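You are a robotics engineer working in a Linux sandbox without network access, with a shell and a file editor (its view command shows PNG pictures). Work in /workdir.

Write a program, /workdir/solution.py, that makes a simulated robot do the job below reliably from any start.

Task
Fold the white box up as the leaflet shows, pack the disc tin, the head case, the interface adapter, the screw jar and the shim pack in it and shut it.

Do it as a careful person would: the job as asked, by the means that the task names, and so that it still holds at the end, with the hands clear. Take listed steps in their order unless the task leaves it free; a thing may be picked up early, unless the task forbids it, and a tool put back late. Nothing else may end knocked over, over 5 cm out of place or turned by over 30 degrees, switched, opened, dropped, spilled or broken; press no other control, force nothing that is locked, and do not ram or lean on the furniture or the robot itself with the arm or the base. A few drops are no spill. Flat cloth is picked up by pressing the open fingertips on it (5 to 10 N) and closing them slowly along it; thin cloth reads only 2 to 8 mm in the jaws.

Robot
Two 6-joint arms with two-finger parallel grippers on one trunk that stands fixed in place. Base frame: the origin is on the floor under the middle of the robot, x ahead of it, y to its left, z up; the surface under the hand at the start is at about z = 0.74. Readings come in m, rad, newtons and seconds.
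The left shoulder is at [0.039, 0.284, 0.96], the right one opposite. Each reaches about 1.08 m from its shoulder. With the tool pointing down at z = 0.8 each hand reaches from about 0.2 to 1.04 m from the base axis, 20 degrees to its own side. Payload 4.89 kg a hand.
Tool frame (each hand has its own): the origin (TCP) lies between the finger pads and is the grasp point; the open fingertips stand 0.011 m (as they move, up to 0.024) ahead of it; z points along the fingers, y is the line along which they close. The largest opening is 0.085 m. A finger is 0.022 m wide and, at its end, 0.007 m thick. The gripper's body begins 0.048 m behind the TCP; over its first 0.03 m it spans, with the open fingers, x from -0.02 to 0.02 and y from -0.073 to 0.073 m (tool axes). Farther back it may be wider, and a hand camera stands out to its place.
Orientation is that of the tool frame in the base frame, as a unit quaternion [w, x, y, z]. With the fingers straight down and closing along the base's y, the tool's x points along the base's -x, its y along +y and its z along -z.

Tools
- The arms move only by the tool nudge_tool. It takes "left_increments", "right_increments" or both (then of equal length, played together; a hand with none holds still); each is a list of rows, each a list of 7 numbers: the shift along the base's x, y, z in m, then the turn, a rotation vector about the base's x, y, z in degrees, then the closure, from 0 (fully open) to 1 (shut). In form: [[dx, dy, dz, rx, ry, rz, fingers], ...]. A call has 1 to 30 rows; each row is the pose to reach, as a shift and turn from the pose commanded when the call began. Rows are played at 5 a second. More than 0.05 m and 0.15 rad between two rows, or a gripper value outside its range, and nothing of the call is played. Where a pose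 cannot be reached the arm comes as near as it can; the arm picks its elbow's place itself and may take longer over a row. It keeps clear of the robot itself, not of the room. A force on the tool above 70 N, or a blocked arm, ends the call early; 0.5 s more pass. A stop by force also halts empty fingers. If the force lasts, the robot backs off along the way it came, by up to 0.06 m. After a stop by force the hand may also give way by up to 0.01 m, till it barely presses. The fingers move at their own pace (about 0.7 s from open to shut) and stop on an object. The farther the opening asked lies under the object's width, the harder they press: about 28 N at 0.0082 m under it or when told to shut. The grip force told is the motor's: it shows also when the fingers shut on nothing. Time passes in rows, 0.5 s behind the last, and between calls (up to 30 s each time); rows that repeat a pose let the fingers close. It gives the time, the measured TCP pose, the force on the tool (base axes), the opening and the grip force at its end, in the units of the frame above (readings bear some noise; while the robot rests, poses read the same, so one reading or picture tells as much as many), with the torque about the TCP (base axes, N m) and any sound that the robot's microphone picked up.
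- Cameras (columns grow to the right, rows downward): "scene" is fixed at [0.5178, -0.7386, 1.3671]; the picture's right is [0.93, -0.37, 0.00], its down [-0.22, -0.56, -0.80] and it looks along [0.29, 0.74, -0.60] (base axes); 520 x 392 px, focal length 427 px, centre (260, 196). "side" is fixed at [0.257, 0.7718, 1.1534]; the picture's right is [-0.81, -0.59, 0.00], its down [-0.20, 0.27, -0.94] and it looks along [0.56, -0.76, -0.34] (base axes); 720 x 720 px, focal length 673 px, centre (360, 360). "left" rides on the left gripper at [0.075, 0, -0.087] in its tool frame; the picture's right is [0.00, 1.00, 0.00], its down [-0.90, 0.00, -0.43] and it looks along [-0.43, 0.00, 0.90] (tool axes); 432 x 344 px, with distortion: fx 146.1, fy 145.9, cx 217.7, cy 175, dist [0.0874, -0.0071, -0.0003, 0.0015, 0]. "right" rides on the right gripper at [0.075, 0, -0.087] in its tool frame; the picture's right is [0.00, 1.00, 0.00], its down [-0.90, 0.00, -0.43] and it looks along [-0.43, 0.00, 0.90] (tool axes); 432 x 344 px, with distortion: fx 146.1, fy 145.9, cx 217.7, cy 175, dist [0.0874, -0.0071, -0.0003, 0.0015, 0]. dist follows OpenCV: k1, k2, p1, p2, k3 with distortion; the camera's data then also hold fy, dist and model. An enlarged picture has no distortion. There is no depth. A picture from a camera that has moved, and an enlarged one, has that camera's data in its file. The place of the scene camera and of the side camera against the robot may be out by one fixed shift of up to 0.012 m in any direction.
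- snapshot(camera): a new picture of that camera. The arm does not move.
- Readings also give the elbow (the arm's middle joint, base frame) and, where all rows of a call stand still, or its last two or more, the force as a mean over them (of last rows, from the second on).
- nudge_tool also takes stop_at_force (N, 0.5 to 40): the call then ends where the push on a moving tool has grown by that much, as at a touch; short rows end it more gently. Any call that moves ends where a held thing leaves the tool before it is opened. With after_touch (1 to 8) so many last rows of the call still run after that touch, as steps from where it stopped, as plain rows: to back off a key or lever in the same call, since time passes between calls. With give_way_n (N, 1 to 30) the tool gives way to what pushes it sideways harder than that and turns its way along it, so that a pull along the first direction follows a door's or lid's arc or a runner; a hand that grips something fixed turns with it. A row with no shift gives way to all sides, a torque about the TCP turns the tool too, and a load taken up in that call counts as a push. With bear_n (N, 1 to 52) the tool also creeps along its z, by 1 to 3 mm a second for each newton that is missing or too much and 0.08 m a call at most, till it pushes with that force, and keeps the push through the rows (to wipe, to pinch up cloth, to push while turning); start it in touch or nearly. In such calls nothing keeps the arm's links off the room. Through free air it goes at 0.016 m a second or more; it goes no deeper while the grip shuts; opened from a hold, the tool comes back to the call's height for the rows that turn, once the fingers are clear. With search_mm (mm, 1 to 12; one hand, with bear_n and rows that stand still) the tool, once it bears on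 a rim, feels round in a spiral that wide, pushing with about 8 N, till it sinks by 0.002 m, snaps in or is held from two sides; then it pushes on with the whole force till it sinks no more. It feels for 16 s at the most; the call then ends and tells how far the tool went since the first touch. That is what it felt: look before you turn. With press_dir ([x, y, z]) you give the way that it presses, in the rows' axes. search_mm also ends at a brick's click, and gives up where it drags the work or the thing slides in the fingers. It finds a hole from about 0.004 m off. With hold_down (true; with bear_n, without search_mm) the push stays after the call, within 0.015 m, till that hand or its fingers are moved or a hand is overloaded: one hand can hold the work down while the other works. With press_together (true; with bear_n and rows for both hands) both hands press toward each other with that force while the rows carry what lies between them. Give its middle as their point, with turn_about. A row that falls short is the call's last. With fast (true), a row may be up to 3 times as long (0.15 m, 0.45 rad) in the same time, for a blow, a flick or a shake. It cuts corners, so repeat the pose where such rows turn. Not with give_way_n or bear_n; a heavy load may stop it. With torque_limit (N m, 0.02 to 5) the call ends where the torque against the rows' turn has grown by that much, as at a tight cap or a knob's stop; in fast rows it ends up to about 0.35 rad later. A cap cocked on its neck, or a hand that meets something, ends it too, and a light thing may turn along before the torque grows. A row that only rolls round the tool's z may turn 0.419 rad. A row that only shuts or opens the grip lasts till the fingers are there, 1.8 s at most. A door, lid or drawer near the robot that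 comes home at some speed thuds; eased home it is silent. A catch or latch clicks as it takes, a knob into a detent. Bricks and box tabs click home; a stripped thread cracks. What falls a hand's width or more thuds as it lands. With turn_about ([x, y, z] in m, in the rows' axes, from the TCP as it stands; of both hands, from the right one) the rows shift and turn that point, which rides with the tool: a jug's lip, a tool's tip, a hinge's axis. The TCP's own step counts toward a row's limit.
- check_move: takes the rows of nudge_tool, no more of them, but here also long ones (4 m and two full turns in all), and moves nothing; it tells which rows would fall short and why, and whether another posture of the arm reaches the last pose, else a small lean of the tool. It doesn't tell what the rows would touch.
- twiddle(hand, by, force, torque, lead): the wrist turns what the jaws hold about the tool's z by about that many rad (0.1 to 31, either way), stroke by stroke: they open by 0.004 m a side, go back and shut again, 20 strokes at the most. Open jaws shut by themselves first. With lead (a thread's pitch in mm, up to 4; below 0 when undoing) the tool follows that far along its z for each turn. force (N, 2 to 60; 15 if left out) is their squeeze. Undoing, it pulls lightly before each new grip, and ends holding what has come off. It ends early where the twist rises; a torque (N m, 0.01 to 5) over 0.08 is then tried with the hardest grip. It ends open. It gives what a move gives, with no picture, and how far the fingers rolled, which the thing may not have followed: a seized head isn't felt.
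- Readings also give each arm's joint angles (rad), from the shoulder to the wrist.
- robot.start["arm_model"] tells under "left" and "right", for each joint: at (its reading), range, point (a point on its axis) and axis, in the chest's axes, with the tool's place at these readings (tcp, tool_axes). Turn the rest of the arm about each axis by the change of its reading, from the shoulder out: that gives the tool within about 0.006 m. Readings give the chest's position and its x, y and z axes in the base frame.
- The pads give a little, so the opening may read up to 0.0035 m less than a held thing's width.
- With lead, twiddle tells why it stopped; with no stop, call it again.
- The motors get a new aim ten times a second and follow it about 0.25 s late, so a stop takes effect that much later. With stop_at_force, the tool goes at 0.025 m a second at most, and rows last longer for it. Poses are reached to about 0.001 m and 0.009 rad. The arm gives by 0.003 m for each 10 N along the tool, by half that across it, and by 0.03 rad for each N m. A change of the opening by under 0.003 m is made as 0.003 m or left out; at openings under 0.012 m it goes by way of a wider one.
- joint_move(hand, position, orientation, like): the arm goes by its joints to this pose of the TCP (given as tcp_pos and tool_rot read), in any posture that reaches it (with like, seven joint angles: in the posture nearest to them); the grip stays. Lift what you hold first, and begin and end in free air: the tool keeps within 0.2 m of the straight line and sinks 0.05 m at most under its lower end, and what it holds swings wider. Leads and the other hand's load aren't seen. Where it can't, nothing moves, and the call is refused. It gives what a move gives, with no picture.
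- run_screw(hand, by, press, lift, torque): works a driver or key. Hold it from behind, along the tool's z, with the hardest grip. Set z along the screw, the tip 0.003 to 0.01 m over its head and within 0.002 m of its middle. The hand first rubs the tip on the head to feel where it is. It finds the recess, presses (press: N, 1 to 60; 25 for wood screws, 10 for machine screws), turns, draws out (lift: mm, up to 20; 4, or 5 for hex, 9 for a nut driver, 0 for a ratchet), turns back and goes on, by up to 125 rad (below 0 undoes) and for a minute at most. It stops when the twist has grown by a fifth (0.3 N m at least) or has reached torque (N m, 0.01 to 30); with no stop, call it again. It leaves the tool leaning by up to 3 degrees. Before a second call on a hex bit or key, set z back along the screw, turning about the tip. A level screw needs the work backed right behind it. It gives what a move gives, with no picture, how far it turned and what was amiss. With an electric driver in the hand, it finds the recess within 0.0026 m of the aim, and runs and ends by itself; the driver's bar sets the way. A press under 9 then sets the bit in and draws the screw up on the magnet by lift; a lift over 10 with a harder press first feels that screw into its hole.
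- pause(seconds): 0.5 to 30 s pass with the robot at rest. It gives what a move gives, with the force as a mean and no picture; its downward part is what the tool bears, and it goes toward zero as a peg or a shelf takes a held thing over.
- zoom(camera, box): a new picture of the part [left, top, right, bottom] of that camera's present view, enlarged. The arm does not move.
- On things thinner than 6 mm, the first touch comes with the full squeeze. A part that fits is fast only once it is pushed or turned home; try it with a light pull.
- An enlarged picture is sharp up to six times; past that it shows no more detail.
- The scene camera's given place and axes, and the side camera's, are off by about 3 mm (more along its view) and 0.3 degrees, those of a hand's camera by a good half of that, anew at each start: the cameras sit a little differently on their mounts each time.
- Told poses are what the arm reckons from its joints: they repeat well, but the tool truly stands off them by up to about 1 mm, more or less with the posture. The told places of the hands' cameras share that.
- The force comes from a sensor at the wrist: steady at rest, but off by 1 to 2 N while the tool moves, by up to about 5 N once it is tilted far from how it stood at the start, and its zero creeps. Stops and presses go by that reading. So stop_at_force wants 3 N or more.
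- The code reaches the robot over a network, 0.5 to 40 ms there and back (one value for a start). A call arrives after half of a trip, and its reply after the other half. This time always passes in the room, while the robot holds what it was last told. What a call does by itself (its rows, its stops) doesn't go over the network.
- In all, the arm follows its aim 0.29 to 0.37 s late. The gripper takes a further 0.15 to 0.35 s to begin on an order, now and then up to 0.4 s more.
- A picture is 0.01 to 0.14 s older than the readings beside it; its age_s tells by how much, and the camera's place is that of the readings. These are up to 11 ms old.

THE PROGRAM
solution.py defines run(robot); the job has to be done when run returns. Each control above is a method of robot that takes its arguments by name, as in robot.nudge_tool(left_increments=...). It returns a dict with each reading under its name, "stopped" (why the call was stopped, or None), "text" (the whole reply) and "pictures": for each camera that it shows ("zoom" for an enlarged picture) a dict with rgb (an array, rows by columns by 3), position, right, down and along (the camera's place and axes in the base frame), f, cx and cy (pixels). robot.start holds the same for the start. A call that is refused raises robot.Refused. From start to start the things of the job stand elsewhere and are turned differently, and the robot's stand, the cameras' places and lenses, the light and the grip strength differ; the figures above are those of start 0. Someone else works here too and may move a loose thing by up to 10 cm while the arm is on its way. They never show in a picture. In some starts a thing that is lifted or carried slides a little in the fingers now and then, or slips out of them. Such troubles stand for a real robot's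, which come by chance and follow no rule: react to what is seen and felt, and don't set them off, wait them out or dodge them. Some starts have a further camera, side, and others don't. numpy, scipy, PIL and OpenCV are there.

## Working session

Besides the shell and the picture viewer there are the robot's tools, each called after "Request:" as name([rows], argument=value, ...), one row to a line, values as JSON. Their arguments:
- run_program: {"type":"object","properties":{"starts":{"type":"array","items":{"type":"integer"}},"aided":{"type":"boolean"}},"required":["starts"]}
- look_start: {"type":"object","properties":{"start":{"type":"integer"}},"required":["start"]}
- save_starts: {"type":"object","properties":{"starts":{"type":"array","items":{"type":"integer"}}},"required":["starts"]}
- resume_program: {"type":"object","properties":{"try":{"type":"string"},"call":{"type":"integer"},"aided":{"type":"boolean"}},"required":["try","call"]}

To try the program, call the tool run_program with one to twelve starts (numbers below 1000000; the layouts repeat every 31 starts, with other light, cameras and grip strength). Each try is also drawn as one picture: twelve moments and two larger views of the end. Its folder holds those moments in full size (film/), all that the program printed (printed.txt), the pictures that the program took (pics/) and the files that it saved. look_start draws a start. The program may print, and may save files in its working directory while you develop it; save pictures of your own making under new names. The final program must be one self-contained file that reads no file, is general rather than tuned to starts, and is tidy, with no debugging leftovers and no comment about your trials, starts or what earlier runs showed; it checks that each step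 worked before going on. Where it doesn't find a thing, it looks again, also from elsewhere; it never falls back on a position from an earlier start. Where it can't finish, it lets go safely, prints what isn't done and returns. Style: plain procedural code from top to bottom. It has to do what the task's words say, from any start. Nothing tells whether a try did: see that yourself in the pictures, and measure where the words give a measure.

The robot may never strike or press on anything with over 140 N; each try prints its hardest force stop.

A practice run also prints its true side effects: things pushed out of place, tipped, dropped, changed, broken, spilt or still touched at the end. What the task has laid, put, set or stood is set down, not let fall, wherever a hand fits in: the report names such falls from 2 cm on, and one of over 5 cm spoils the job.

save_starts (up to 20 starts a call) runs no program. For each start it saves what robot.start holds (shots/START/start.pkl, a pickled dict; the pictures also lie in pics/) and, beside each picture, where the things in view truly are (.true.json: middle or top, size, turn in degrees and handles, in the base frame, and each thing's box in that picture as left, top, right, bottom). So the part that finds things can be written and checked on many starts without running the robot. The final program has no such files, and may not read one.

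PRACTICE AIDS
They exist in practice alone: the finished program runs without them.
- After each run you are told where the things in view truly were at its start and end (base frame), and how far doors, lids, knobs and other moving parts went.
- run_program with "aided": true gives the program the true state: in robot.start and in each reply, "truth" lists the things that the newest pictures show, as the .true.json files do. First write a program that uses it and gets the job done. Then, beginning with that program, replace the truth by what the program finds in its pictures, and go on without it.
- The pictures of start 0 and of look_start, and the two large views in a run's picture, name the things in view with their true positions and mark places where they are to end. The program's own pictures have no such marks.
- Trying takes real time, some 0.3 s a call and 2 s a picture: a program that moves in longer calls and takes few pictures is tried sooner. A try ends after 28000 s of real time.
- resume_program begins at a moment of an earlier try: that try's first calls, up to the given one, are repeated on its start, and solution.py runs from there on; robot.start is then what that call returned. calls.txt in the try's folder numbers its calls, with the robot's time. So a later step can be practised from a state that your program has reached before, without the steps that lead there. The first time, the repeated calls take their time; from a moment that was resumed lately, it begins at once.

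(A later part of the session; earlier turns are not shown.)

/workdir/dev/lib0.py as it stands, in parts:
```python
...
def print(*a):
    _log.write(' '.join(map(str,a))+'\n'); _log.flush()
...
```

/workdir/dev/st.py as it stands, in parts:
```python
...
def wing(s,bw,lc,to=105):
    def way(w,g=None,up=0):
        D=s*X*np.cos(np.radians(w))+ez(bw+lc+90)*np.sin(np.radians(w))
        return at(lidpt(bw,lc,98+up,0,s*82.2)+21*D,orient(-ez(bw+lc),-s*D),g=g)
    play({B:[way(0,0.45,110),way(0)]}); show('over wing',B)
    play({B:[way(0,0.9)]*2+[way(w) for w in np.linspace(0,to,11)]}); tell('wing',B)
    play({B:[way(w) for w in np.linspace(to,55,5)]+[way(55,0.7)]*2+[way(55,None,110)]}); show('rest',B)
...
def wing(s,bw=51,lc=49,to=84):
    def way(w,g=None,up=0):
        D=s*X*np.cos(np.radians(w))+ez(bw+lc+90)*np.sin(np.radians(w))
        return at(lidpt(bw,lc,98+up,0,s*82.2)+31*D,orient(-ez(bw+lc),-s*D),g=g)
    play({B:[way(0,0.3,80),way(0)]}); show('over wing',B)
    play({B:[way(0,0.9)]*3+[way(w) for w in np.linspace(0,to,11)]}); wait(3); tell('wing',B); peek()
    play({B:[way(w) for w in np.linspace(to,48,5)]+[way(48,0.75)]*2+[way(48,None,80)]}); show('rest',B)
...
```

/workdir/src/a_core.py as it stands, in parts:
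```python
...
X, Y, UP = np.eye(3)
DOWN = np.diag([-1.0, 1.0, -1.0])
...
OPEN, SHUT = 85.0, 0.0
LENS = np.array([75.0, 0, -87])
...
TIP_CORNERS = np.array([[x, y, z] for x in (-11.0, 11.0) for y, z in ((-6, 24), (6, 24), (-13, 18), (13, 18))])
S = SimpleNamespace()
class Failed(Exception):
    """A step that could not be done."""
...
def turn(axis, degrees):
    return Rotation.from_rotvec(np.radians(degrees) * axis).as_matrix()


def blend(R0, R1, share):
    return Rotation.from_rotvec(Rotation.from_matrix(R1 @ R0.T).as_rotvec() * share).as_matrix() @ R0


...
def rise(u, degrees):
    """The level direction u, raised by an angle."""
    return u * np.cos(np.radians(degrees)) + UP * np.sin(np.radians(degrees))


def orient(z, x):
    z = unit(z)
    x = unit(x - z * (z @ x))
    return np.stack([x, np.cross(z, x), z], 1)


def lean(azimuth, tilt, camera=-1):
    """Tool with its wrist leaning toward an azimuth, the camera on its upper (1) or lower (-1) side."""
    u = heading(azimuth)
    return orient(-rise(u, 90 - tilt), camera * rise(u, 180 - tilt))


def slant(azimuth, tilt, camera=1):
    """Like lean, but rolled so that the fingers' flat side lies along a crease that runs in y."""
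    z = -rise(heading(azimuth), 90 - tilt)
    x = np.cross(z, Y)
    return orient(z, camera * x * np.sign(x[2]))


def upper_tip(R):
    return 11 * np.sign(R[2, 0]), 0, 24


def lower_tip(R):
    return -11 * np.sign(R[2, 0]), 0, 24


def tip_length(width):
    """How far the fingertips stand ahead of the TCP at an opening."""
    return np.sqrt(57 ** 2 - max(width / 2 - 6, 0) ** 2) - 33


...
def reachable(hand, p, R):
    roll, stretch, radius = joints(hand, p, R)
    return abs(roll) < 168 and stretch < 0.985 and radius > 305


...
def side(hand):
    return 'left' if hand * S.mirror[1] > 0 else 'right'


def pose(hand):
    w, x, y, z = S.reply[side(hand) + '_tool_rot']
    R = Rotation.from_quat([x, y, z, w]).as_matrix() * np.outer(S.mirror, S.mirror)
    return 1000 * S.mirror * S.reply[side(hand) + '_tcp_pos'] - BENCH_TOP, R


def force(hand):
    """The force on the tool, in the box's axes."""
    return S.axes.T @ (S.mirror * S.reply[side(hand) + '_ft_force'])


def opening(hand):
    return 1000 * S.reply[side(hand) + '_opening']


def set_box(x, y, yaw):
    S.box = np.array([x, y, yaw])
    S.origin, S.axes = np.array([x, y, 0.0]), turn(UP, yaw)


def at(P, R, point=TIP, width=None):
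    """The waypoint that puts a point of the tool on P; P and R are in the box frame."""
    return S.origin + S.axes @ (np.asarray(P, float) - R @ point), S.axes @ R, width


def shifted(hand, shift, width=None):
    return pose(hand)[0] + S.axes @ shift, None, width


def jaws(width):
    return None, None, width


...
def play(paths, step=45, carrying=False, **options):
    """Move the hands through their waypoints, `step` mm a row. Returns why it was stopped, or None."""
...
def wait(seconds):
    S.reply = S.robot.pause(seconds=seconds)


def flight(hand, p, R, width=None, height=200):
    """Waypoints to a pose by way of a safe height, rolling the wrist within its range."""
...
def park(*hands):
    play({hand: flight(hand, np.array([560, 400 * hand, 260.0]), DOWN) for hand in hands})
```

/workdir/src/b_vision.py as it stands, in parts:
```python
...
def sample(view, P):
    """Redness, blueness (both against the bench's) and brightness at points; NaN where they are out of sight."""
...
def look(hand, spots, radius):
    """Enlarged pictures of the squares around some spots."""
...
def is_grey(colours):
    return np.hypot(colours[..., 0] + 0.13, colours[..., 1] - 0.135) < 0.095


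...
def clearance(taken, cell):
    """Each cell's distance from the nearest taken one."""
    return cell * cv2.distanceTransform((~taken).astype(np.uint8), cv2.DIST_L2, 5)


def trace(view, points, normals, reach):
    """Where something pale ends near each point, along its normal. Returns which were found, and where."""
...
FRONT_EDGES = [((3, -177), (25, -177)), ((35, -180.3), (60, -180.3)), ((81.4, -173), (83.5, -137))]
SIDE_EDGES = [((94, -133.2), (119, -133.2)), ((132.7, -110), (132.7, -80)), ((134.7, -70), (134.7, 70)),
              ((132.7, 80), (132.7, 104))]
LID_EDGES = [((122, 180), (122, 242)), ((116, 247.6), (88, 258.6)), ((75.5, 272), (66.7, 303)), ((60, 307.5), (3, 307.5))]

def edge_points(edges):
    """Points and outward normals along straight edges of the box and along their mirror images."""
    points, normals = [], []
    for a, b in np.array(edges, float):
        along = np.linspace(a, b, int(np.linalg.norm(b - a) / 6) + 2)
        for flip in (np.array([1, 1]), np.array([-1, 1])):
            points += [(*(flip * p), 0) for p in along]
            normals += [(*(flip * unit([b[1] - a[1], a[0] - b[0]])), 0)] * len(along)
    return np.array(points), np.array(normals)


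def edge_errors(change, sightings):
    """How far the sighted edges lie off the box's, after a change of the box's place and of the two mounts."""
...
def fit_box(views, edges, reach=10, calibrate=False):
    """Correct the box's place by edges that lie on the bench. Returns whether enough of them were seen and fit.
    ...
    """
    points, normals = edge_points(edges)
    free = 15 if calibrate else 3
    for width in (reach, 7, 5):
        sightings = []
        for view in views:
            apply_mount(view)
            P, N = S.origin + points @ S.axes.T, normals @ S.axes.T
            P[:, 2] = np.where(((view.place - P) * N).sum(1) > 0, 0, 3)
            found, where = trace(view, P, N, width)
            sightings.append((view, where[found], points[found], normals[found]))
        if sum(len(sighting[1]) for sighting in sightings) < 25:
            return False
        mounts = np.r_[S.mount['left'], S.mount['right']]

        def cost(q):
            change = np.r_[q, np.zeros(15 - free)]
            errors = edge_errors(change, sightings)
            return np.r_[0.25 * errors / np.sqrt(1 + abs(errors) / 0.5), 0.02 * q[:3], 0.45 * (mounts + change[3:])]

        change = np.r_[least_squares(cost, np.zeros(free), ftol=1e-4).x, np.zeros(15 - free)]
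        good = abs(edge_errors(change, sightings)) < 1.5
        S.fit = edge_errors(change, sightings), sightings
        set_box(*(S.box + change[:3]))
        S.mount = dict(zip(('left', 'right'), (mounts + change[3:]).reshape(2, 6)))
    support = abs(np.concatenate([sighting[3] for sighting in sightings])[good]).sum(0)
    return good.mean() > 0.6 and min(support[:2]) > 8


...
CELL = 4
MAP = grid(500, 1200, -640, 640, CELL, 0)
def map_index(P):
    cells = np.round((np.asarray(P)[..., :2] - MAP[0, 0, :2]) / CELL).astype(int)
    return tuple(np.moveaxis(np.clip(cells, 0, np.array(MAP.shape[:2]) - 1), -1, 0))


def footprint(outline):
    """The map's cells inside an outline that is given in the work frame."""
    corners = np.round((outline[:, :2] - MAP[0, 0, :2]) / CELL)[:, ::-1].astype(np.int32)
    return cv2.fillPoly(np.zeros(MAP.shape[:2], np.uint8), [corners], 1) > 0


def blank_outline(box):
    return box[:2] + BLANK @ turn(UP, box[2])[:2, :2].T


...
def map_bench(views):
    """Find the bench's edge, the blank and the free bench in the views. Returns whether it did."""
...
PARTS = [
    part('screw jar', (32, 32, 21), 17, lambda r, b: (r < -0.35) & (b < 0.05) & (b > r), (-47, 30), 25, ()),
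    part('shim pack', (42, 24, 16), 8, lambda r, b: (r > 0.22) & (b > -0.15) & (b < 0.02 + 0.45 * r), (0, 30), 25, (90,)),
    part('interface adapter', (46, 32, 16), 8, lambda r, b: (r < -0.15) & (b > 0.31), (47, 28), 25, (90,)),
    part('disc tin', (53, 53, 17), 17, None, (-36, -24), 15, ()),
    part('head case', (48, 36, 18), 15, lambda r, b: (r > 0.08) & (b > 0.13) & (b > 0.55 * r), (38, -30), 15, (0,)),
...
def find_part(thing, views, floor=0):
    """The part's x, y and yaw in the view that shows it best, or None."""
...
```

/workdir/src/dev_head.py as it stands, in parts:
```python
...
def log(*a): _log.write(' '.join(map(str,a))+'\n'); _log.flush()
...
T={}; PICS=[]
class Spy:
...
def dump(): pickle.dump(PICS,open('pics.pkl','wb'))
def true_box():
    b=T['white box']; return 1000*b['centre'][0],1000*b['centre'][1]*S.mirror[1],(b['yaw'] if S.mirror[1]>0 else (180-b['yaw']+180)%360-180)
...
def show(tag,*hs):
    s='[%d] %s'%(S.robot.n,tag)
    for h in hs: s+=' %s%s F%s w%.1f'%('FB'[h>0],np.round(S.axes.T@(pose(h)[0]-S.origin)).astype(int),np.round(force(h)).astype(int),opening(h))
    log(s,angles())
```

```bash
cd /workdir; cat > src/c_parts.py <<'E'


# ---------------------------------------------------------------- what is where

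def survey_views(spread):
    views = []
    for tilt, x in ((5, 700), (24, 980)):
        R = turn(Y, -tilt) @ DOWN
        play({hand: flight(hand, np.array([670, spread * hand, 475]) - R @ LENS, R, OPEN, 260) for hand in (F, B)})
        for hand in (F, B):
            views += look(hand, [np.array([x, y * hand, 0]) for y in (130, 430)], 190)
    return views


def note_parts(views, things):
    for thing in things:
        S.parts[thing.name] = find_part(thing, views)
        log('   found',thing.name,S.parts[thing.name],T.get(thing.name,{}).get('centre'),T.get(thing.name,{}).get('yaw'))  #D
    return all(S.parts[thing.name] is not None for thing in things)


def survey_bench():
    """Find the flat blank and all parts; mirror the work frame if the blank's front faces the left hand."""
    views = []
    for spread in (210, 340, 170, 420):
        views += survey_views(spread)
        if not map_bench(views):
            views = []
        elif abs((S.box[2] + 180) % 360 - 180) > 90:
            S.mirror, views = S.mirror * [1, -1, 1], []
            S.mount = {name: np.zeros(6) for name in S.mount}
        elif note_parts(views, PARTS):
            log('survey',S.box,np.round(true_box()) if T else '',S.edge)  #D
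            return
    raise Failed('the blank and the five parts were not all found')


def search_part(thing):
    """Look over the whole bench for a part that is no longer where it was seen."""
    for spread in (210, 340, 420):
        views = survey_views(spread)
        if note_parts(views, [thing]):
            park(F, B)
            return
    raise Failed(f'the {thing.name} was not found')


def room(waypoint, width, but=None):
    """The gap that the gripper keeps at a pose from the leaflet and from the parts, except one."""
    half, tip = width / 2, tip_length(width)
    outline = [(x, y, z) for x in (-11, 11) for y, z in ((half, tip), (half + 13, tip - 6), (half + 29, tip - 49))]
    outline += [(-20, 73, -66), (20, 73, -66), (100, 20, -86), (100, 20, -126), (-58, 20, -83)]
    P = waypoint[0] + np.vstack([outline, np.multiply(outline, [1, -1, 1])]) @ waypoint[1].T
    gaps = [S.from_leaflet[map_index(P - 0.4 * P[:, 2:] * X)].min() - CELL]
    for thing in PARTS:
        where, low = S.parts.get(thing.name), P[P[:, 2] < 26]
        if thing is not but and where is not None and len(low):
            gaps.append(np.hypot(*(low[:, :2] - where[:2]).T).min() - np.hypot(*thing.size[:2]) / (2 if thing.grips else 2.83))
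    return min(gaps)


# ---------------------------------------------------------------- picking and placing

def grasp_pose(thing, grasp, x, y, azimuth, floor=0):
    """The pose that holds a part which stands at x, y, with the fingertips just above the floor."""
    R = lean(azimuth, grasp.tilt)
    level, tilt = 0.65 * thing.size[2], np.radians(grasp.tilt)
    ahead = tip_length(grasp.width) - (level - 3.5 - 11 * np.sin(tilt)) / np.cos(tilt)
    return np.array([x, y, floor + level]) - ahead * R[:, 2], R


def plan_grasp(thing, to_pack):
    """The best way to take a part, or None. To pack it, the tilt and the side of the grip are given."""
    x, y, yaw = S.parts[thing.name]
    hand, options = B if y > 0 else F, []
    home = np.degrees(np.arctan2(420 * hand - y, 60 - x)) % 360
    if not thing.grips:
        ways = [(home + off, thing.size[0], 0, 0) for off in range(-80, 81, 20)]
    else:
        ways = [(yaw + grip + 90 + flip + skew, thing.size[grip // 90], abs(skew), grip not in thing.grips)
                for grip in (thing.grips if to_pack else (0, 90)) for flip in (0, 180)
                for skew in ((0,) if to_pack else (0, -12, 12, -24, 24))]
    for azimuth, width, skew, awkward in ways:
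        off = abs((azimuth - home + 180) % 360 - 180)
        for tilt in ((thing.tilt,) if to_pack else (10, 25, 33, 40)):
            grasp = SimpleNamespace(hand=hand, azimuth=azimuth % 360, tilt=tilt, width=width,
                                    wide=min(OPEN, width + 16 + 0.6 * skew + 5 * awkward))
            goal = grasp_pose(thing, grasp, x, y, azimuth)
            gap = room(goal, grasp.wide, thing)
            if off < 100 and gap > 2 and reachable(hand, *goal):
                options.append((0.1 * off + tilt + 3 * skew + 25 * awkward - 2 * min(gap, 12), len(options), grasp))
    return min(options)[2] if options else None


def holds(grasp):
    return -5 < opening(grasp.hand) - grasp.width < 7


def pick(thing, to_pack):
    """Take a part from the bench and lift it a little. Returns the grasp, or None if there is no way to take it."""
    for _ in range(7):
        grasp = plan_grasp(thing, to_pack)
        if grasp is None:
            return None
        hand, expected = grasp.hand, S.parts[thing.name]
        p, R = grasp_pose(thing, grasp, *expected[:2], grasp.azimuth)
        play({hand: flight(hand, p - 120 * R[:, 2], R, grasp.wide, 230)})
        if not note_parts(look(hand, [np.r_[expected[:2], 10]], 80), [thing]):
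            search_part(thing)
            continue
        where = S.parts[thing.name]
        turned = (where[2] - expected[2] + 90) % 180 - 90
        if np.hypot(*(where - expected)[:2]) > 8 or abs(turned) > 8:
            continue
        grasp.azimuth += turned
        p, R = grasp_pose(thing, grasp, *where[:2], grasp.azimuth)
        play({hand: [(p - 32 * R[:, 2], R, None)]}, step=25)
        if not play({hand: [(p, R, None)]}, step=5, stop_at_force=7):
            play({hand: [jaws(SHUT)] * 2})
            show('gripped '+thing.name,hand)  #D
            if holds(grasp) and not play({hand: [(p + 38 * UP, R, None)]}, step=12, carrying=True) and holds(grasp):
                return grasp
        show('missed '+thing.name,hand)  #D
        play({hand: [jaws(grasp.wide), (p - 60 * R[:, 2], R, None)]}, step=25)
    raise Failed(f'the {thing.name} could not be picked up')


def set_down(grasp, goal):
    """Lower what is held till it stands. Returns how far above the goal that was, or None if it slipped out."""
    hand, (p, R) = grasp.hand, goal
    if play({hand: [(p + 24 * UP, R, None)]}, step=15, carrying=True):
        return None
    play({hand: [(p - 2 * UP, R, None)]}, step=3, carrying=True, stop_at_force=4)
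    show('lowered %.1f'%(pose(hand)[0][2] - p[2]),hand)  #D
    return pose(hand)[0][2] - p[2] if holds(grasp) else None


def let_go(grasp, height):
    play({grasp.hand: [jaws(grasp.width + 9)] * 2 + [shifted(grasp.hand, height * UP)]}, step=20)


def parking_spot(hand):
    """A free spot on the hand's side of the bench, away from the folding."""
    free = (clearance(~S.bench, CELL) > 50) & (S.from_work > 58) & (MAP[..., 1] * hand > 0)
    for where in S.parts.values():
        if where is not None:
            free &= np.hypot(*np.moveaxis(MAP[..., :2] - where[:2], -1, 0)) > 92
    if not free.any():
        raise Failed('there is no free spot on the bench')
    spots = MAP[free]
    return spots[np.argmin(np.hypot(*(spots[:, :2] - [760, 340 * hand]).T))]


def set_aside(thing):
    """Move a part to a spot where it is out of the way and easy to reach."""
    grasp = pick(thing, to_pack=False)
    if grasp is None:
        raise Failed(f'the {thing.name} cannot be reached')
    x, y, _ = parking_spot(grasp.hand)
    p, R = grasp_pose(thing, grasp, x, y, 180)
    arrived = (not play({grasp.hand: [(p + 38 * UP, R, None)]}, step=25, carrying=True)
               and set_down(grasp, (p, R)) is not None)
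    let_go(grasp, 80)
    S.parts[thing.name] = np.array([x, y, S.parts[thing.name][2] + 180 - grasp.azimuth])
    if not arrived:
        search_part(thing)


# ---------------------------------------------------------------- bringing the blank to the bench's edge

def work_place():
    """Where the box is folded: its near side hangs over the bench's edge, so that a finger gets under it."""
    return np.array([S.edge[1] + 58, 0, -np.degrees(np.arctan(S.edge[0]))])


def carry_path():
    offset = work_place() - S.box
    count = int(max(np.hypot(*offset[:2]) / 12, abs(offset[2]) / 3)) + 2
    return np.linspace(S.box, work_place(), count)[1:]


def map_work_area():
    """Mark what the blank and the hands will sweep over, and how far each cell is from the leaflet."""
    swept = footprint(np.array([(500, -195), (1200, -135), (1200, 255), (830, 255), (790, 330), (500, 330)]))
    for box in [S.box, *carry_path()]:
        ends = np.array([(-60, -205), (60, -205), (60, 332), (-60, 332)]) @ turn(UP, box[2])[:2, :2].T
        swept |= footprint(blank_outline(box)) | footprint(box[:2] + ends)
    S.from_work = clearance(swept, CELL)
    bulky = (clearance(S.bench, CELL) > 42) & (MAP[..., 0] > 850)
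    S.from_leaflet = clearance((clearance(bulky, CELL) < 62) & ~S.bench, CELL)


def parts_in_the_way():
    return [thing for thing in PARTS if S.from_work[map_index(S.parts[thing.name])] < 38]


def clamp_pose(hand, width, tilt, gap, z):
    """Open fingertips at the blank's end, `gap` beyond it."""
    end = 307.5 if hand == B else -180.3 if width > 60 else -177
    return at([0, end + hand * gap, z], lean(-90 * hand, tilt), (6, 0, tip_length(width) + 1), width)


def choose_clamp(hand):
    """The widest, most upright clamp that stays in reach, on the bench and clear of the leaflet."""
    options = []
    for width, tilt in ((OPEN, 0), (OPEN, 12), (40, 0), (40, 12), (40, 24)):
        goal = clamp_pose(hand, width, tilt, 10, 0)
        on_bench = goal[0][0] - abs(goal[1][0, 1]) * width / 2 > np.polyval(S.edge, goal[0][1]) + 8
        options.append((reachable(hand, *goal[:2]), min(room(goal, width), 3), on_bench, -len(options), width, tilt))
    return max(options)[-2:]


def carry_blank():
    """Hold the blank lightly between the fingertips of both hands, end to end, and slide it to the work place."""
    clamp = {hand: choose_clamp(hand) for hand in (F, B)}
    log('clamp',clamp)  #D
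    play({hand: flight(hand, *clamp_pose(hand, *clamp[hand], 10, 110)) for hand in (F, B)})
    expected = S.box
    views = look(F, [S.origin + S.axes @ [0, -110, 0]], 140) + look(B, [S.origin + S.axes @ [0, 230, 0]], 140)
    if not fit_box(views, FRONT_EDGES + SIDE_EDGES + LID_EDGES) or abs(S.box - expected).max() > 6:
        log('blank moved',expected,S.box)  #D
        return
    play({hand: [clamp_pose(hand, *clamp[hand], 10, 7)] for hand in (F, B)}, step=25)
    level = {}
    for hand in (F, B):
        goal = clamp_pose(hand, *clamp[hand], 10, -2)
        play({hand: [goal]}, step=1, stop_at_force=3)
        level[hand] = np.clip(pose(hand)[0][2] - goal[0][2] - 1.3, -1, 1.5)
    gap = 5
    play({hand: [clamp_pose(hand, *clamp[hand], gap, level[hand])] for hand in (F, B)}, step=3)
    idle = force(B)[1] - force(F)[1]
    show('down %.1f %.1f'%(level[F],level[B]),F,B)  #D
    while force(B)[1] - force(F)[1] - idle < 7 and gap > -6:
        gap -= 1
        play({hand: [clamp_pose(hand, *clamp[hand], gap, level[hand])] for hand in (F, B)})
    show('clamped %d'%gap,F,B)  #D
    if gap > -6:
        paths = {F: [], B: []}
        for box in carry_path():
            set_box(*box)
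            for hand in paths:
                paths[hand].append(clamp_pose(hand, *clamp[hand], gap, level[hand]))
        play(paths)
        show('carried',F,B)  #D
    play({hand: [clamp_pose(hand, *clamp[hand], 10, z) for z in (2, 90)] for hand in (F, B)}, step=30)


def prepare():
    """Clear the work area and bring the blank there."""
    for _ in range(8):
        survey_bench()
        map_work_area()
        in_the_way = parts_in_the_way()
        if not in_the_way and (abs(work_place() - S.box) < [4.5, 20, 2]).all():
            return
        if in_the_way:
            park(F, B)
        for thing in in_the_way:
            set_aside(thing)
            park(F, B)
        if not in_the_way:
            carry_blank()
    raise Failed('the blank could not be brought to the edge of the bench')
E
python3 - <<'E'
s=open('/workdir/src/b_vision.py').read()
s=s.replace("        S.fit = edge_errors(change, sightings), sightings\n","        S.fit = edge_errors(change, sightings), sightings  #D\n")
s=s.replace("""            P[:, 2] = np.where(((view.place - P) * N).sum(1) > 0, 0, 3)
            found, where = trace(view, P, N, width)
""","""            facing = ((view.place - P) * N).sum(1) > 0
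            P[:, 2] = np.where(facing, 0, 3)
            found, where = trace(view, P, N, width)
            found &= facing | (edges is not WALL_FEET)
""")
s=s.replace("""

def edge_points""","""WALL_FEET = [((3, -78.2), (82, -78.2)), ((88, -70), (88, 65))]


def edge_points""")
open('/workdir/src/b_vision.py','w').write(s)
E
cat > src/d_fold.py <<'E'


# ---------------------------------------------------------------- helpers for folding

HOLD_POSE = {F: lean(-90, 20), B: lean(90, 20)}
OVER_FRONT_WALL = lean(-90, 36)
CREEP_S = 7


def spot(*P):
    return S.origin + S.axes @ P


def view_from(hand, camera, R, spots, radius):
    """Pictures of some spots from a place of the camera; all is given in the box frame."""
    play({hand: flight(hand, *at(camera, R, LENS))})
    return look(hand, [spot(x, y, 0) for x, y in spots], radius)


def view_from_above(hand, y, roll=0):
    return view_from(hand, (-10, y, 320), turn(UP, roll) @ DOWN, [(-70, y), (70, y)], 125)


def calibrate():
    """Look at the flat blank with each wrist rolled three ways, to learn how the cameras sit on the hands."""
    views = []
    for hand, y in ((F, -80), (B, 200)):
        park(-hand)
        for roll in (80, -80, 0):
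            views += view_from_above(hand, y, roll)
    if not fit_box(views, FRONT_EDGES + SIDE_EDGES + LID_EDGES, calibrate=True):
        raise Failed('the blank is not where it was put')
    show('calibrated %s %s %s %.2f'%(S.box,S.mount['left'],S.mount['right'],np.median(abs(S.fit[0]))))  #D


def relocate(hand, y, edges):
    """Find the box anew by the panels that still lie flat. Returns the views."""
    for shift in (0, 40 * hand):
        before, views = S.box, view_from_above(hand, y + shift)
        for reach in (10, 25):
            set_box(*before)
            if fit_box(views, edges, reach):
                show('relocated %s'%S.box)  #D
                return views
        set_box(*before)
    raise Failed('the box was lost from sight')


def relocate_walls():
    """Find the folded box by the feet of its front wall and its side walls."""
    before, views = S.box, []
    for camera, azimuth in (((170, -230, 250), -75), ((-170, -230, 250), -125), ((170, -300, 280), -75)):
        views += view_from(F, camera, lean(azimuth, 30), [(np.sign(camera[0]) * 30, -25)], 105)
        set_box(*before)
        if len(views) > 1 and fit_box(views, WALL_FEET, 14):
            show('walls %s'%S.box)  #D
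            return
    raise Failed('the box was lost from sight')


def shows_card(views, points):
    """Whether most of some points of the box frame are seen on white card."""
    votes = []
    for view in views:
        colours = sample(view, S.origin + np.array(points, float) @ S.axes.T)
        colours = colours[np.isfinite(colours[:, 0])]
        votes += list(is_grey(colours) & (colours[:, 2] > 0.68 * np.percentile(view.planes[..., 2], 90)))
    log('   card?',np.round(np.mean(votes),2),len(votes),points[0])  #D
    return np.mean(votes) > 0.5 if votes else False


def hold(hand, P, R=None):
    """Press the box's floor on the bench with shut fingers, and keep pressing."""
    R = HOLD_POSE[hand] if R is None else R
    play({hand: [at(P + z * UP, R, lower_tip(R), SHUT) for z in (70, 22)]})
    play({hand: [at(P + UP, R, lower_tip(R))]}, step=6)
    play({hand: [jaws(None)] * 4}, bear_n=25, hold_down=True, press_dir=[0, 0, -1])
    show('held',hand)  #D
    if force(hand)[2] < 12:
        raise Failed('the box could not be held down')


def front(degrees):
    return rise(-Y, degrees)


def back(degrees):
    return rise(Y, degrees)


def on_lid(wall, lid, along, inward=0, x=0):
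    """A point of the lid, with the back wall and the lid raised to these angles from the bench."""
    return np.array([x, 76.5, 1.5]) + 48 * back(wall) + along * back(lid) + inward * back(lid + 90)


def pushing(P, R, direction):
    """The waypoint at which shut fingertips, pushing in a direction, touch a panel at P."""
    P = P - direction * (max(TIP_CORNERS @ R.T @ direction) - 24 * R[:, 2] @ direction)
    P[2] = max(P[2], 5 + 24 * R[2, 2] - min(TIP_CORNERS @ R[2]))
    return at(P, R, width=SHUT)


def finger_at(P, R, width, which):
    """The waypoint that puts the inner edge of one fingertip (-1 or 1 along the tool's y) on P."""
    return at(P, R, (0, which * width / 2, tip_length(width)), width)


# ---------------------------------------------------------------- leaflet step 2: the side walls

def side_arc(outward, R, angles):
    """Shut fingertips that swing a side wall through some angles."""
    points = []
    for angle in angles:
        n = rise(outward, angle + 90)
        stand_off = 1.5 + max(TIP_CORNERS @ R.T @ n) - R @ upper_tip(R) @ n
        points.append(at(86.5 * outward + [0, 30, 1.5] + 36 * rise(outward, angle) - stand_off * n, R, upper_tip(R)))
    return points


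def crease_side(outward, R, start):
    """Fold a side wall far over and keep it there, so that it springs back to about upright."""
    play({B: side_arc(outward, R, np.linspace(start, 152, int((152 - start) / 8) + 2))}, step=10)
    wait(CREEP_S)
    show('side',B)  #D
    play({B: side_arc(outward, R, np.linspace(146, 60, 7)) + [at(130 * outward + [0, 30, 100], R, upper_tip(R))]})


def fold_far_side():
    """Tip the blank up by its overhang, so that a finger gets under the far side."""
    R, tipper = slant(55, 53), HOLD_POSE[F]
    play({F: flight(F, *at([-105, 0, 90], tipper, lower_tip(tipper), SHUT)),
          B: flight(B, *at([140, 30, 110], R, upper_tip(R), SHUT))})
    play({F: [at([-105, 0, 12], tipper, lower_tip(tipper))], B: [at([142, 30, 60], R, upper_tip(R))]})
    play({F: [at([-105, 0, -12], tipper, lower_tip(tipper))]}, step=5)
    show('seesaw',F)  #D
    play({B: [at([140, 30, 25], R, upper_tip(R)), at([118, 30, 20], R, upper_tip(R))]}, step=15)
    play({F: [at([-105, 0, 20], tipper, lower_tip(tipper))]}, step=8)
    hold(F, np.array([10, -40, 3]))
    set_box(*(S.box + [-3.5, 0, 0.7]))
    crease_side(X, R, 35)


def fold_near_side():
    R = slant(140, 48, -1)
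    play({B: flight(B, *at([-145, 30, 70], R, upper_tip(R), SHUT)) + [at([-145, 30, -16], R, upper_tip(R))]})
    crease_side(-X, R, -22)


def fold_sides():
    for outward, fold in ((1, fold_far_side), (-1, fold_near_side)):
        for _ in range(2):
            fold()
            views = relocate(B, 170, LID_EDGES)
            if not shows_card(views, [(outward * x, y, 2) for x in (124, 129) for y in (55, 60, 65)]):
                break
        else:
            raise Failed('a side wall did not fold up')


# ---------------------------------------------------------------- leaflet step 3: the ears

def fold_ear(hand, sx, over, seconds):
    """Push the ear at the hand's end of a side wall round, low down, where the wall does not give way."""
    start, up_wall, inward = slant(hand * (90 - 45 * sx), 35, sx), rise(sx * X, 82), rise(sx * X, 172)

    def way(angle, lift=0):
        a = np.radians(angle)
        along, n = hand * Y * np.cos(a) + inward * np.sin(a), inward * np.cos(a) - hand * Y * np.sin(a)
        P = np.array([sx * 86.5, hand * 73.2, 1.5 + lift]) + 10 * up_wall + 40 * along - 1.5 * n
        return pushing(P, blend(start, DOWN, np.clip((angle - 20) / 70, 0, 1)), n)

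    play({hand: flight(hand, *way(-35, 75), height=100) + [way(-35)]})
    play({hand: [way(angle) for angle in np.r_[-20:50:10, 52:over:12, over]]}, step=12)
    wait(seconds)
    show('ear',hand)  #D
    play({hand: [way(angle) for angle in (125, 100, 75, 55)] + [way(55, 70)]}, step=30)


def fold_ears(hand, over, seconds, y, edges):
    left = [-hand, hand]
    for _ in range(2):
        for sx in left:
            fold_ear(hand, sx, over, seconds)
        views = relocate(hand, y, edges)
        left = [sx for sx in left if shows_card(views, [(sx * x, hand * y, 2) for x in (95, 99) for y in (95, 102, 109)])]
        if not left:
            return
    raise Failed('an ear did not fold in')


def change_holder():
    """Let B hold the box, to free F for the front."""
    P = np.array([20, 48, 3])
    play({B: flight(B, *at(P + 100 * UP, HOLD_POSE[B], width=SHUT))})
    hold(B, P)
    play({F: [shifted(F, 80 * UP)]})
    relocate(F, -130, FRONT_EDGES + LID_EDGES)


# ---------------------------------------------------------------- leaflet steps 4 and 5: the double front wall

def crease_front_wall():
    """Take the front strip from the side, where it overhangs; raise the wall and curl the inner wall over it."""
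    def way(wall, curl, out=0, width=None):
        along, n = front(wall + curl), front(wall + curl + 90)
        P = np.array([-65 - out, -76.7, 1.5]) + 48 * front(wall) + 6.8 * front(wall + curl - min(13, curl / 2)) + 26 * along
        return at(P, orient(X - 0.36 * along - 0.47 * max(0, 1 - (wall + curl) / 85) * n, -along), width=width)

    def through(corners, count=4):
        return [way(*angles) for a, b in zip(corners, corners[1:]) for angles in np.linspace(a, b, count + 1)[1:]]

    p, R, width = way(0, 0, 40, 27)
    play({F: [at([-100, -160, 200], DOWN, width=width), (p + [-20, 0, 90], R, None), (p, R, None), way(0, 0)]})
    show('fork',F)  #D
    play({F: through([(0, 0), (88, 0)], 12)}, step=12)
    play({F: [way(88, 0, width=SHUT)] * 3})
    show('gripped',F)  #D
    gripped = 0.8 < opening(F) < 8
    if gripped:
        play({F: through([(88, 0), (94, 35)], 5) + through([(94, 35), (70, 52), (45, 78), (20, 112), (8, 140)])}, step=12)
        wait(5)
        show('creased',F)  #D
        play({F: through([(8, 140), (30, 88)], 6)}, step=12)
    last = (30, 88) if gripped else (88, 0)
    play({F: [way(*last, width=30)] * 3 + [way(*last, 55)]})
    show('let go',F)  #D
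    if not gripped:
        raise Failed('the front wall could not be gripped')


def close_front_wall():
    """Raise the front wall with one finger and roll the inner wall down behind it with the other."""
    def way(y, z, tilt, width):
        return finger_at([0, y, z], turn(X, tilt) @ DOWN, width, -1)

    def vee(curl):
        inner = (np.array([0, -76.7, 49.5]) + 6.8 * front(90 + min(curl, 90))
                 + np.interp(curl, [100, 125, 140], [23, 28, 38]) * front(90 + curl)
                 + np.interp(curl, [64, 90, 120, 135], [-1.5, 2.5, 2.5, 0]) * front(180 + curl))
        outer = np.array([0, -76.7, np.interp(curl, [64, 90, 120, 140], [34, 31, 28, 19])])
        span = inner - outer
        return way(*outer[1:], np.degrees(np.arctan2(span[2], span[1])), np.linalg.norm(span))

    play({F: [shifted(F, 80 * UP, OPEN), way(-150, 60, 40, OPEN), way(-135, 14, 40, OPEN)]})
    raising = [way(*(np.array([0, -76.7, 1.5]) + 33 * front(a) - 0.5 * front(a + 90))[1:], np.interp(a, [54, 87], [40, 52]), OPEN)
               for a in (30, 42, 54, 64, 72, 80, 86)]
    play({F: raising + [way(-79, 34, 52, width) for width in range(80, 44, -5)] + [vee(60)]}, step=8)
    show('nested',F)  #D
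    for curls in ((66, 72, 78, 84, 90), (97, 104, 111, 118), (124, 129), (133, 137, 140)):
        play({F: [vee(curl) for curl in curls]}, step=6)
        show('close %d'%curls[-1],F)  #D
    play({F: [way(-78.5, z, 0, 33) for z in (15, 10, 5.5)]}, step=6)
    show('low',F,B)  #D
    play({B: [shifted(B, 30 * Y + 90 * UP)]})
    for widths in ((29, 26), (22, 19), (16, 13), (10, 6)):
        play({F: [way(min(-78.5, -73.3 - width / 2), np.interp(width, [10, 28], [8.5, 5.5]), 0, width)
                  for width in widths]}, step=6)
    play({F: [jaws(SHUT)] * 3})
    show('pinched',F)  #D
    pinched = 9 < opening(F) < 30
    play({F: [jaws(34)] * 3 + [shifted(F, 80 * UP), shifted(F, 130 * UP - 100 * Y)]})
    if not pinched:
        raise Failed('the inner wall did not roll over')


def lock_tabs():
    """Squeeze the foot of the double wall between both hands till its two tabs click into their slots."""
    inner, outer = lean(90, 15), lean(-90, 35)

    def both(x, y_inner, y_outer, lift=0):
        return {B: [at([x, y_inner, 11 + lift], inner, upper_tip(inner), SHUT)],
                F: [at([x, y_outer, 15 + lift], outer, upper_tip(outer), SHUT)]}

    for x in (0, 30, -30):
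        if S.clicks >= 2:
            break
        relocate(B, 170, LID_EDGES)
        play({hand: flight(hand, *points[0], height=130) for hand, points in both(x, -20, -100, 70).items()})
        play(both(x, -20, -92))
        play(both(x, -54, -81), step=10)
        idle = force(B)[1] - force(F)[1]
        for step in range(8):
            play(both(x, -60 - 3 * step, min(-79 + 1.3 * step, -73)), step=2)
            show('squeeze %d'%S.clicks,F,B)  #D
            if force(B)[1] - force(F)[1] - idle > (40 if S.clicks >= 2 else 66):
                break
        play(both(x, -50, -92))
        play(both(x, -40, -120, 90))
    if not S.clicks:
        raise Failed('the tabs did not click into their slots')


# ---------------------------------------------------------------- leaflet steps 6 and 7: back wall, lid, flap, wings

LID_REST = 51, 100


def lid_way(lid, out=0):
    """Shut fingertips under the lid when it is raised to an angle; they come from its overhanging wing."""
    R = lean(np.interp(lid, [30, 100], [112, 90]), np.interp(lid, [55, 100, 170], [60, 58, 25]))
    P = on_lid(min(lid - np.clip(lid / 3, 0, 8), 90), lid, np.interp(lid, [0, 40, 120], [108, 100, 125]),
               -np.interp(lid, [0, 30, 100], [29, 14, 10]), np.interp(lid, [85, 115], [-100, 0]))
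    return at(P + out * np.array([-0.8, 0.6, 0]), R, width=SHUT)


def get_under_lid():
    p, R, _ = lid_way(-2, 42)
    play({B: [(p + 140 * UP, R, SHUT), (p, R, None), lid_way(-1)]})


def hold_over_front_wall():
    P = np.array([0, -14, 3])
    play({F: flight(F, *at(P + 90 * UP, OVER_FRONT_WALL, width=SHUT), height=130)})
    hold(F, P, OVER_FRONT_WALL)


def leave_over_front_wall():
    p, R = pose(F)
    play({F: [(p - 100 * R[:, 2], None, None), at([0, -190, 130], OVER_FRONT_WALL)]})


def raise_back_wall():
    get_under_lid()
    play({B: [lid_way(lid) for lid in range(4, 89, 4)]}, step=20)
    show('plate up',B)  #D
    play({B: [lid_way(lid) for lid in range(80, 19, -10)] + [lid_way(20, 60)]}, step=30)
    show('plate rest',B)  #D


def crease_flap():
    """Take the flap from above, bend it up, and press it flat on the lid with the bench behind it."""
    def way(lid, flap, out=0, width=None):
        return at(on_lid(lid, lid, 143.1) + (22 + out) * back(lid + flap), orient(-back(lid + flap), -X), width=width)

    def press(flap, width, lift=0):
        P = on_lid(0, 0, 143.1) + np.interp(flap, [108, 150], [24, 31]) * back(flap) - 1.5 * back(flap + 90)
        P[2] = max(P[2], 6.5)
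        tilt = min(18, np.degrees(np.arcsin((P[2] - 6.5) / 70)))
        return finger_at(P + lift * UP, turn(X, tilt) @ DOWN, width, 1)

    play({B: [shifted(B, 80 * (Y + UP), OPEN), way(32, 0, 60), way(32, 0)]})
    play({B: [way(32, 0, width=SHUT)] * 3})
    show('flap grip',B)  #D
    if not 0.8 < opening(B) < 8:
        raise Failed('the flap could not be gripped')
    play({B: [way(np.interp(flap, [0, 90], [32, 0.3]), flap) for flap in np.linspace(0, 108, 19)]}, step=15)
    show('flap up',B)  #D
    play({B: [press(108, width) for width in range(10, 65, 6)]})
    play({B: [press(flap, 64) for flap in range(114, 181, 6)]})
    wait(CREEP_S)
    show('flap pressed',B)  #D
    play({B: [press(flap, 64) for flap in range(170, 99, -14)] + [press(100, 64, 110)]})


def crease_lid():
    """Swing the lid down on the box once, so that back wall and lid stay up afterwards."""
    get_under_lid()
    play({B: [lid_way(lid) for lid in (*range(4, 123, 4), 122)]}, step=20)
    show('lid up',B)  #D
    leave_over_front_wall()
    play({B: [lid_way(lid) for lid in (*range(126, 167, 4), *range(168, 179, 2))]}, step=20)
    wait(CREEP_S)
    show('lid down',B)  #D
    p, R, _ = lid_way(100)
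    play({B: [lid_way(lid) for lid in range(172, 99, -8)] + [(p + S.axes @ [0, 120, -20], None, None)]}, step=20)
    park(B)


def crease_wing(sx):
    """Take a wing loosely from above and turn it in."""
    def way(angle, width=None, lift=0):
        along = sx * X * np.cos(np.radians(angle)) + back(LID_REST[1] + 90) * np.sin(np.radians(angle))
        return at(on_lid(*LID_REST, 98 + lift, 0, sx * 82.2) + 31 * along, orient(-back(LID_REST[1]), -sx * along), width=width)

    play({B: flight(B, *way(0, 60, 80), height=270) + [way(0)]})
    play({B: [way(0, 8.5)] * 3 + [way(angle) for angle in np.linspace(0, 84, 11)]})
    wait(3)
    show('wing',B)  #D
    play({B: [way(angle) for angle in np.linspace(84, 48, 5)] + [way(48, 21)] * 2 + [way(48, None, 80)]})
    show('wing rest',B)  #D


def fold_box():
    S.tag='cal'  #D
    calibrate()
    S.tag='sides'  #D
    fold_sides()
    S.tag='ears'  #D
    fold_ears(B, 168, 5, 170, LID_EDGES)
    change_holder()
    fold_ears(F, 152, 3, -130, FRONT_EDGES + LID_EDGES)
    S.tag='front'; S.hide=('back',)  #D
    S.clicks = 0
    crease_front_wall()
    close_front_wall()
    lock_tabs()
    S.tag='lid'; S.hide=('front','side')  #D
    relocate(B, 170, LID_EDGES)
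    hold_over_front_wall()
    S.hide=('front','side','inner','top')  #D
    raise_back_wall()
    crease_flap()
    crease_lid()
    S.tag='walls'; S.hide=('front','side','inner','top','ear')  #D
    relocate_walls()
    hold_over_front_wall()
    for sx in (-1, 1):
        crease_wing(sx)
    park(B)
    leave_over_front_wall()
E
cat > src/e_main.py <<'E'


# ---------------------------------------------------------------- packing

def pack(thing):
    """Bring a part low over the bench and the box's wall, and set it down in its place."""
    for _ in range(5):
        grasp = pick(thing, to_pack=True)
        if grasp is None:
            set_aside(thing)
            continue
        hand, (x, y) = grasp.hand, thing.place

        def holding(x, y, height):
            return grasp_pose(thing, grasp, *spot(x, y, 0)[:2], S.box[2] - 90, height)

        start = S.axes.T @ (pose(hand)[0] - S.origin)
        route = [(np.clip(start[0], 60, 160), -190, 38), (x + 40, -130, 70)] if hand == F else [(215, 260, 38), (215, 40, 38), (190, -20, 70)]
        route += [(x, min(y, 0), 70), (x, y, 60)]
        height = None
        if not play({hand: [(*holding(*point), None) for point in route]}, step=25, carrying=True):
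            height = set_down(grasp, holding(x, y, 3))
        let_go(grasp, 75)
        if hand == B:
            play({B: [(*holding(*point), None) for point in ((x, -20, 90), (215, -20, 120), (215, 200, 200))]})
        else:
            play({F: [(*holding(x, -150, 130), None)]})
        if height is not None:
            S.parts[thing.name] = None
            return
        search_part(thing)
    raise Failed(f'the {thing.name} could not be packed')


def pack_all():
    S.tag='pack'  #D
    for thing in PARTS:
        hand = B if S.parts[thing.name][1] > 0 else F
        park(-hand)
        pack(thing)
        S.todo.remove(f'pack the {thing.name}')
    park(B)


# ---------------------------------------------------------------- leaflet step 8: shutting

def tuck_wings():
    """Pinch both wings in by their edges and lower the lid till they are caught inside the side walls."""
    def way(hand, lid, x, inward, lift=0):
        R = turn(Y, hand * np.interp(lid, [100, 130], [9, 15])) @ turn(X, 25 if hand == F else -10) @ DOWN
        P = on_lid(LID_REST[0] + 0.72 * (lid - 100), lid, 90, inward + hand * np.interp(lid, [100, 130], [3, 0]), hand * x)
        return at(P + lift * UP, R, upper_tip(R), SHUT)

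    def both(*steps, step=45):
        play({hand: [way(hand, *point) for point in steps] for hand in (F, B)}, step)

    play({F: flight(F, *at([-150, -60, 200], lean(-135, 20), width=SHUT)), B: flight(B, *at([150, 70, 220], DOWN, width=SHUT), height=250)})
    both((100, 130, 23, 60), (100, 130, 23), (100, 116, 23))
    both((100, 110, 24), (100, 104, 27), (100, 98, 30), (100, 92, 32), (100, 86, 32), (100, 81.5, 32), step=6)
    show('wings pinched',F,B)  #D
    both(*[(lid, 81.5, np.interp(lid, [100, 150], [32, 28])) for lid in (106, 112, 118, 124, 130)], step=12)
    show('wings seated',F,B)  #D
    both((130, 95, 30), (130, 105, 30, 70), step=12)
    show('wings left',F,B)  #D


def press_lid():
    """Push the lid shut from behind, low down, with F's open jaws as a stop outside the front wall."""
    stop, tips = lean(-90, 32), (-11, 0, tip_length(68))

    def way(wall, lid, along=38):
        return pushing(on_lid(wall, lid, along, -1.5), lean(90, np.interp(lid, [124, 180], [40, 22])), back(lid + 90))

    p, R, _ = way(65, 124)
    play({F: [at([-100, -110, 130], stop, width=68), at([0, -100, 90], stop, tips), at([0, -96, 25], stop, tips)],
          B: [at([100, 130, 170], DOWN, width=SHUT), (p + [0, 40, 40], R, None), (p + [0, 15, 10], R, None)]})
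    play({F: [at([0, -78.5, 25], stop, tips)]}, step=8)
    for angles in ((65, 124), (68, 126), (71, 128), (75, 132), (80, 137), (84, 143), (87, 149), (90, 156)):
        play({B: [way(*angles)]}, step=5)
        show('push',B)  #D
    R = lean(90, 22)
    play({B: [shifted(B, 25 * UP), at(on_lid(90, 146, 120, -3), R)]})
    play({B: [at(on_lid(90, lid, 125, -3), R) for lid in range(150, 181, 3)]}, step=8, stop_at_force=20)
    show('pressed',B)  #D
    play({B: [jaws(None)] * 6}, bear_n=8, press_dir=[0, 0, -1])
    show('borne',B)  #D
    play({B: [shifted(B, 100 * UP)], F: [shifted(F, 60 * UP - 40 * Y)]})


def slide_onto_bench():
    """Push the shut box from its overhanging side till all of it stands on the bench."""
    R = lean(180, 30)
    tips = (-11, 0, tip_length(OPEN))
    play({B: flight(B, *at([-110, 0, 25], R, tips, OPEN))})
    play({B: [at([-32, 0, 20], R, tips)]}, step=6, stop_at_force=12)
    show('slid',B)  #D
    set_box(*spot(55, 0, 0)[:2], S.box[2])
    play({B: [shifted(B, -20 * X), shifted(B, 120 * UP - 40 * X)]})


def shut_box():
    S.tag='shut'  #D
    relocate_walls()
    tuck_wings()
    press_lid()
    S.hide=()  #D
    park(F)
    slide_onto_bench()
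    view_from_above(B, 0)  #D
    view_from(B, (0, 260, 200), lean(90, 40), [(0, -40)], 110)  #D


# ---------------------------------------------------------------- the job

def withdraw():
    """Open the jaws and take both hands away."""
    play({hand: [jaws(max(opening(hand) + 12, 20))] * 2 + [shifted(hand, 80 * UP)] for hand in (F, B)}, step=20)
    park(F, B)


def run(robot):
    S.robot, S.reply, S.mirror, S.clicks = robot, robot.start, np.ones(3), 0
    S.width = {name: OPEN for name in ('left', 'right')}
    S.mount = {name: np.zeros(6) for name in S.width}
    S.bench_colour = {name: np.zeros(2) for name in S.width}
    S.parts = {}
    S.todo = ['fold the box'] + [f'pack the {thing.name}' for thing in PARTS] + ['shut the box']
    set_box(0, 0, 0)
    S.robot=Spy(robot); S.tag='survey'  #D
    try:
        prepare()
        fold_box()
        S.todo.remove('fold the box')
        pack_all()
        shut_box()
        S.todo.remove('shut the box')
    except (Failed, robot.Refused) as trouble:
        print(f'Stopped: {trouble}. Not done: {", ".join(S.todo)}.')
        log('FAILED',trouble)  #D
    finally: dump()  #D
    withdraw()
    show('end')  #D
E
cat > mk.sh <<'E'
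#!/bin/bash
# ./mk.sh [extra.py] : dev build with logging
cd /workdir/src; cat a_core.py dev_head.py b_vision.py c_parts.py d_fold.py e_main.py "$@" > ../solution.py; python3 -m py_compile ../solution.py
E
./mk.sh
```

```text
(no output)
```

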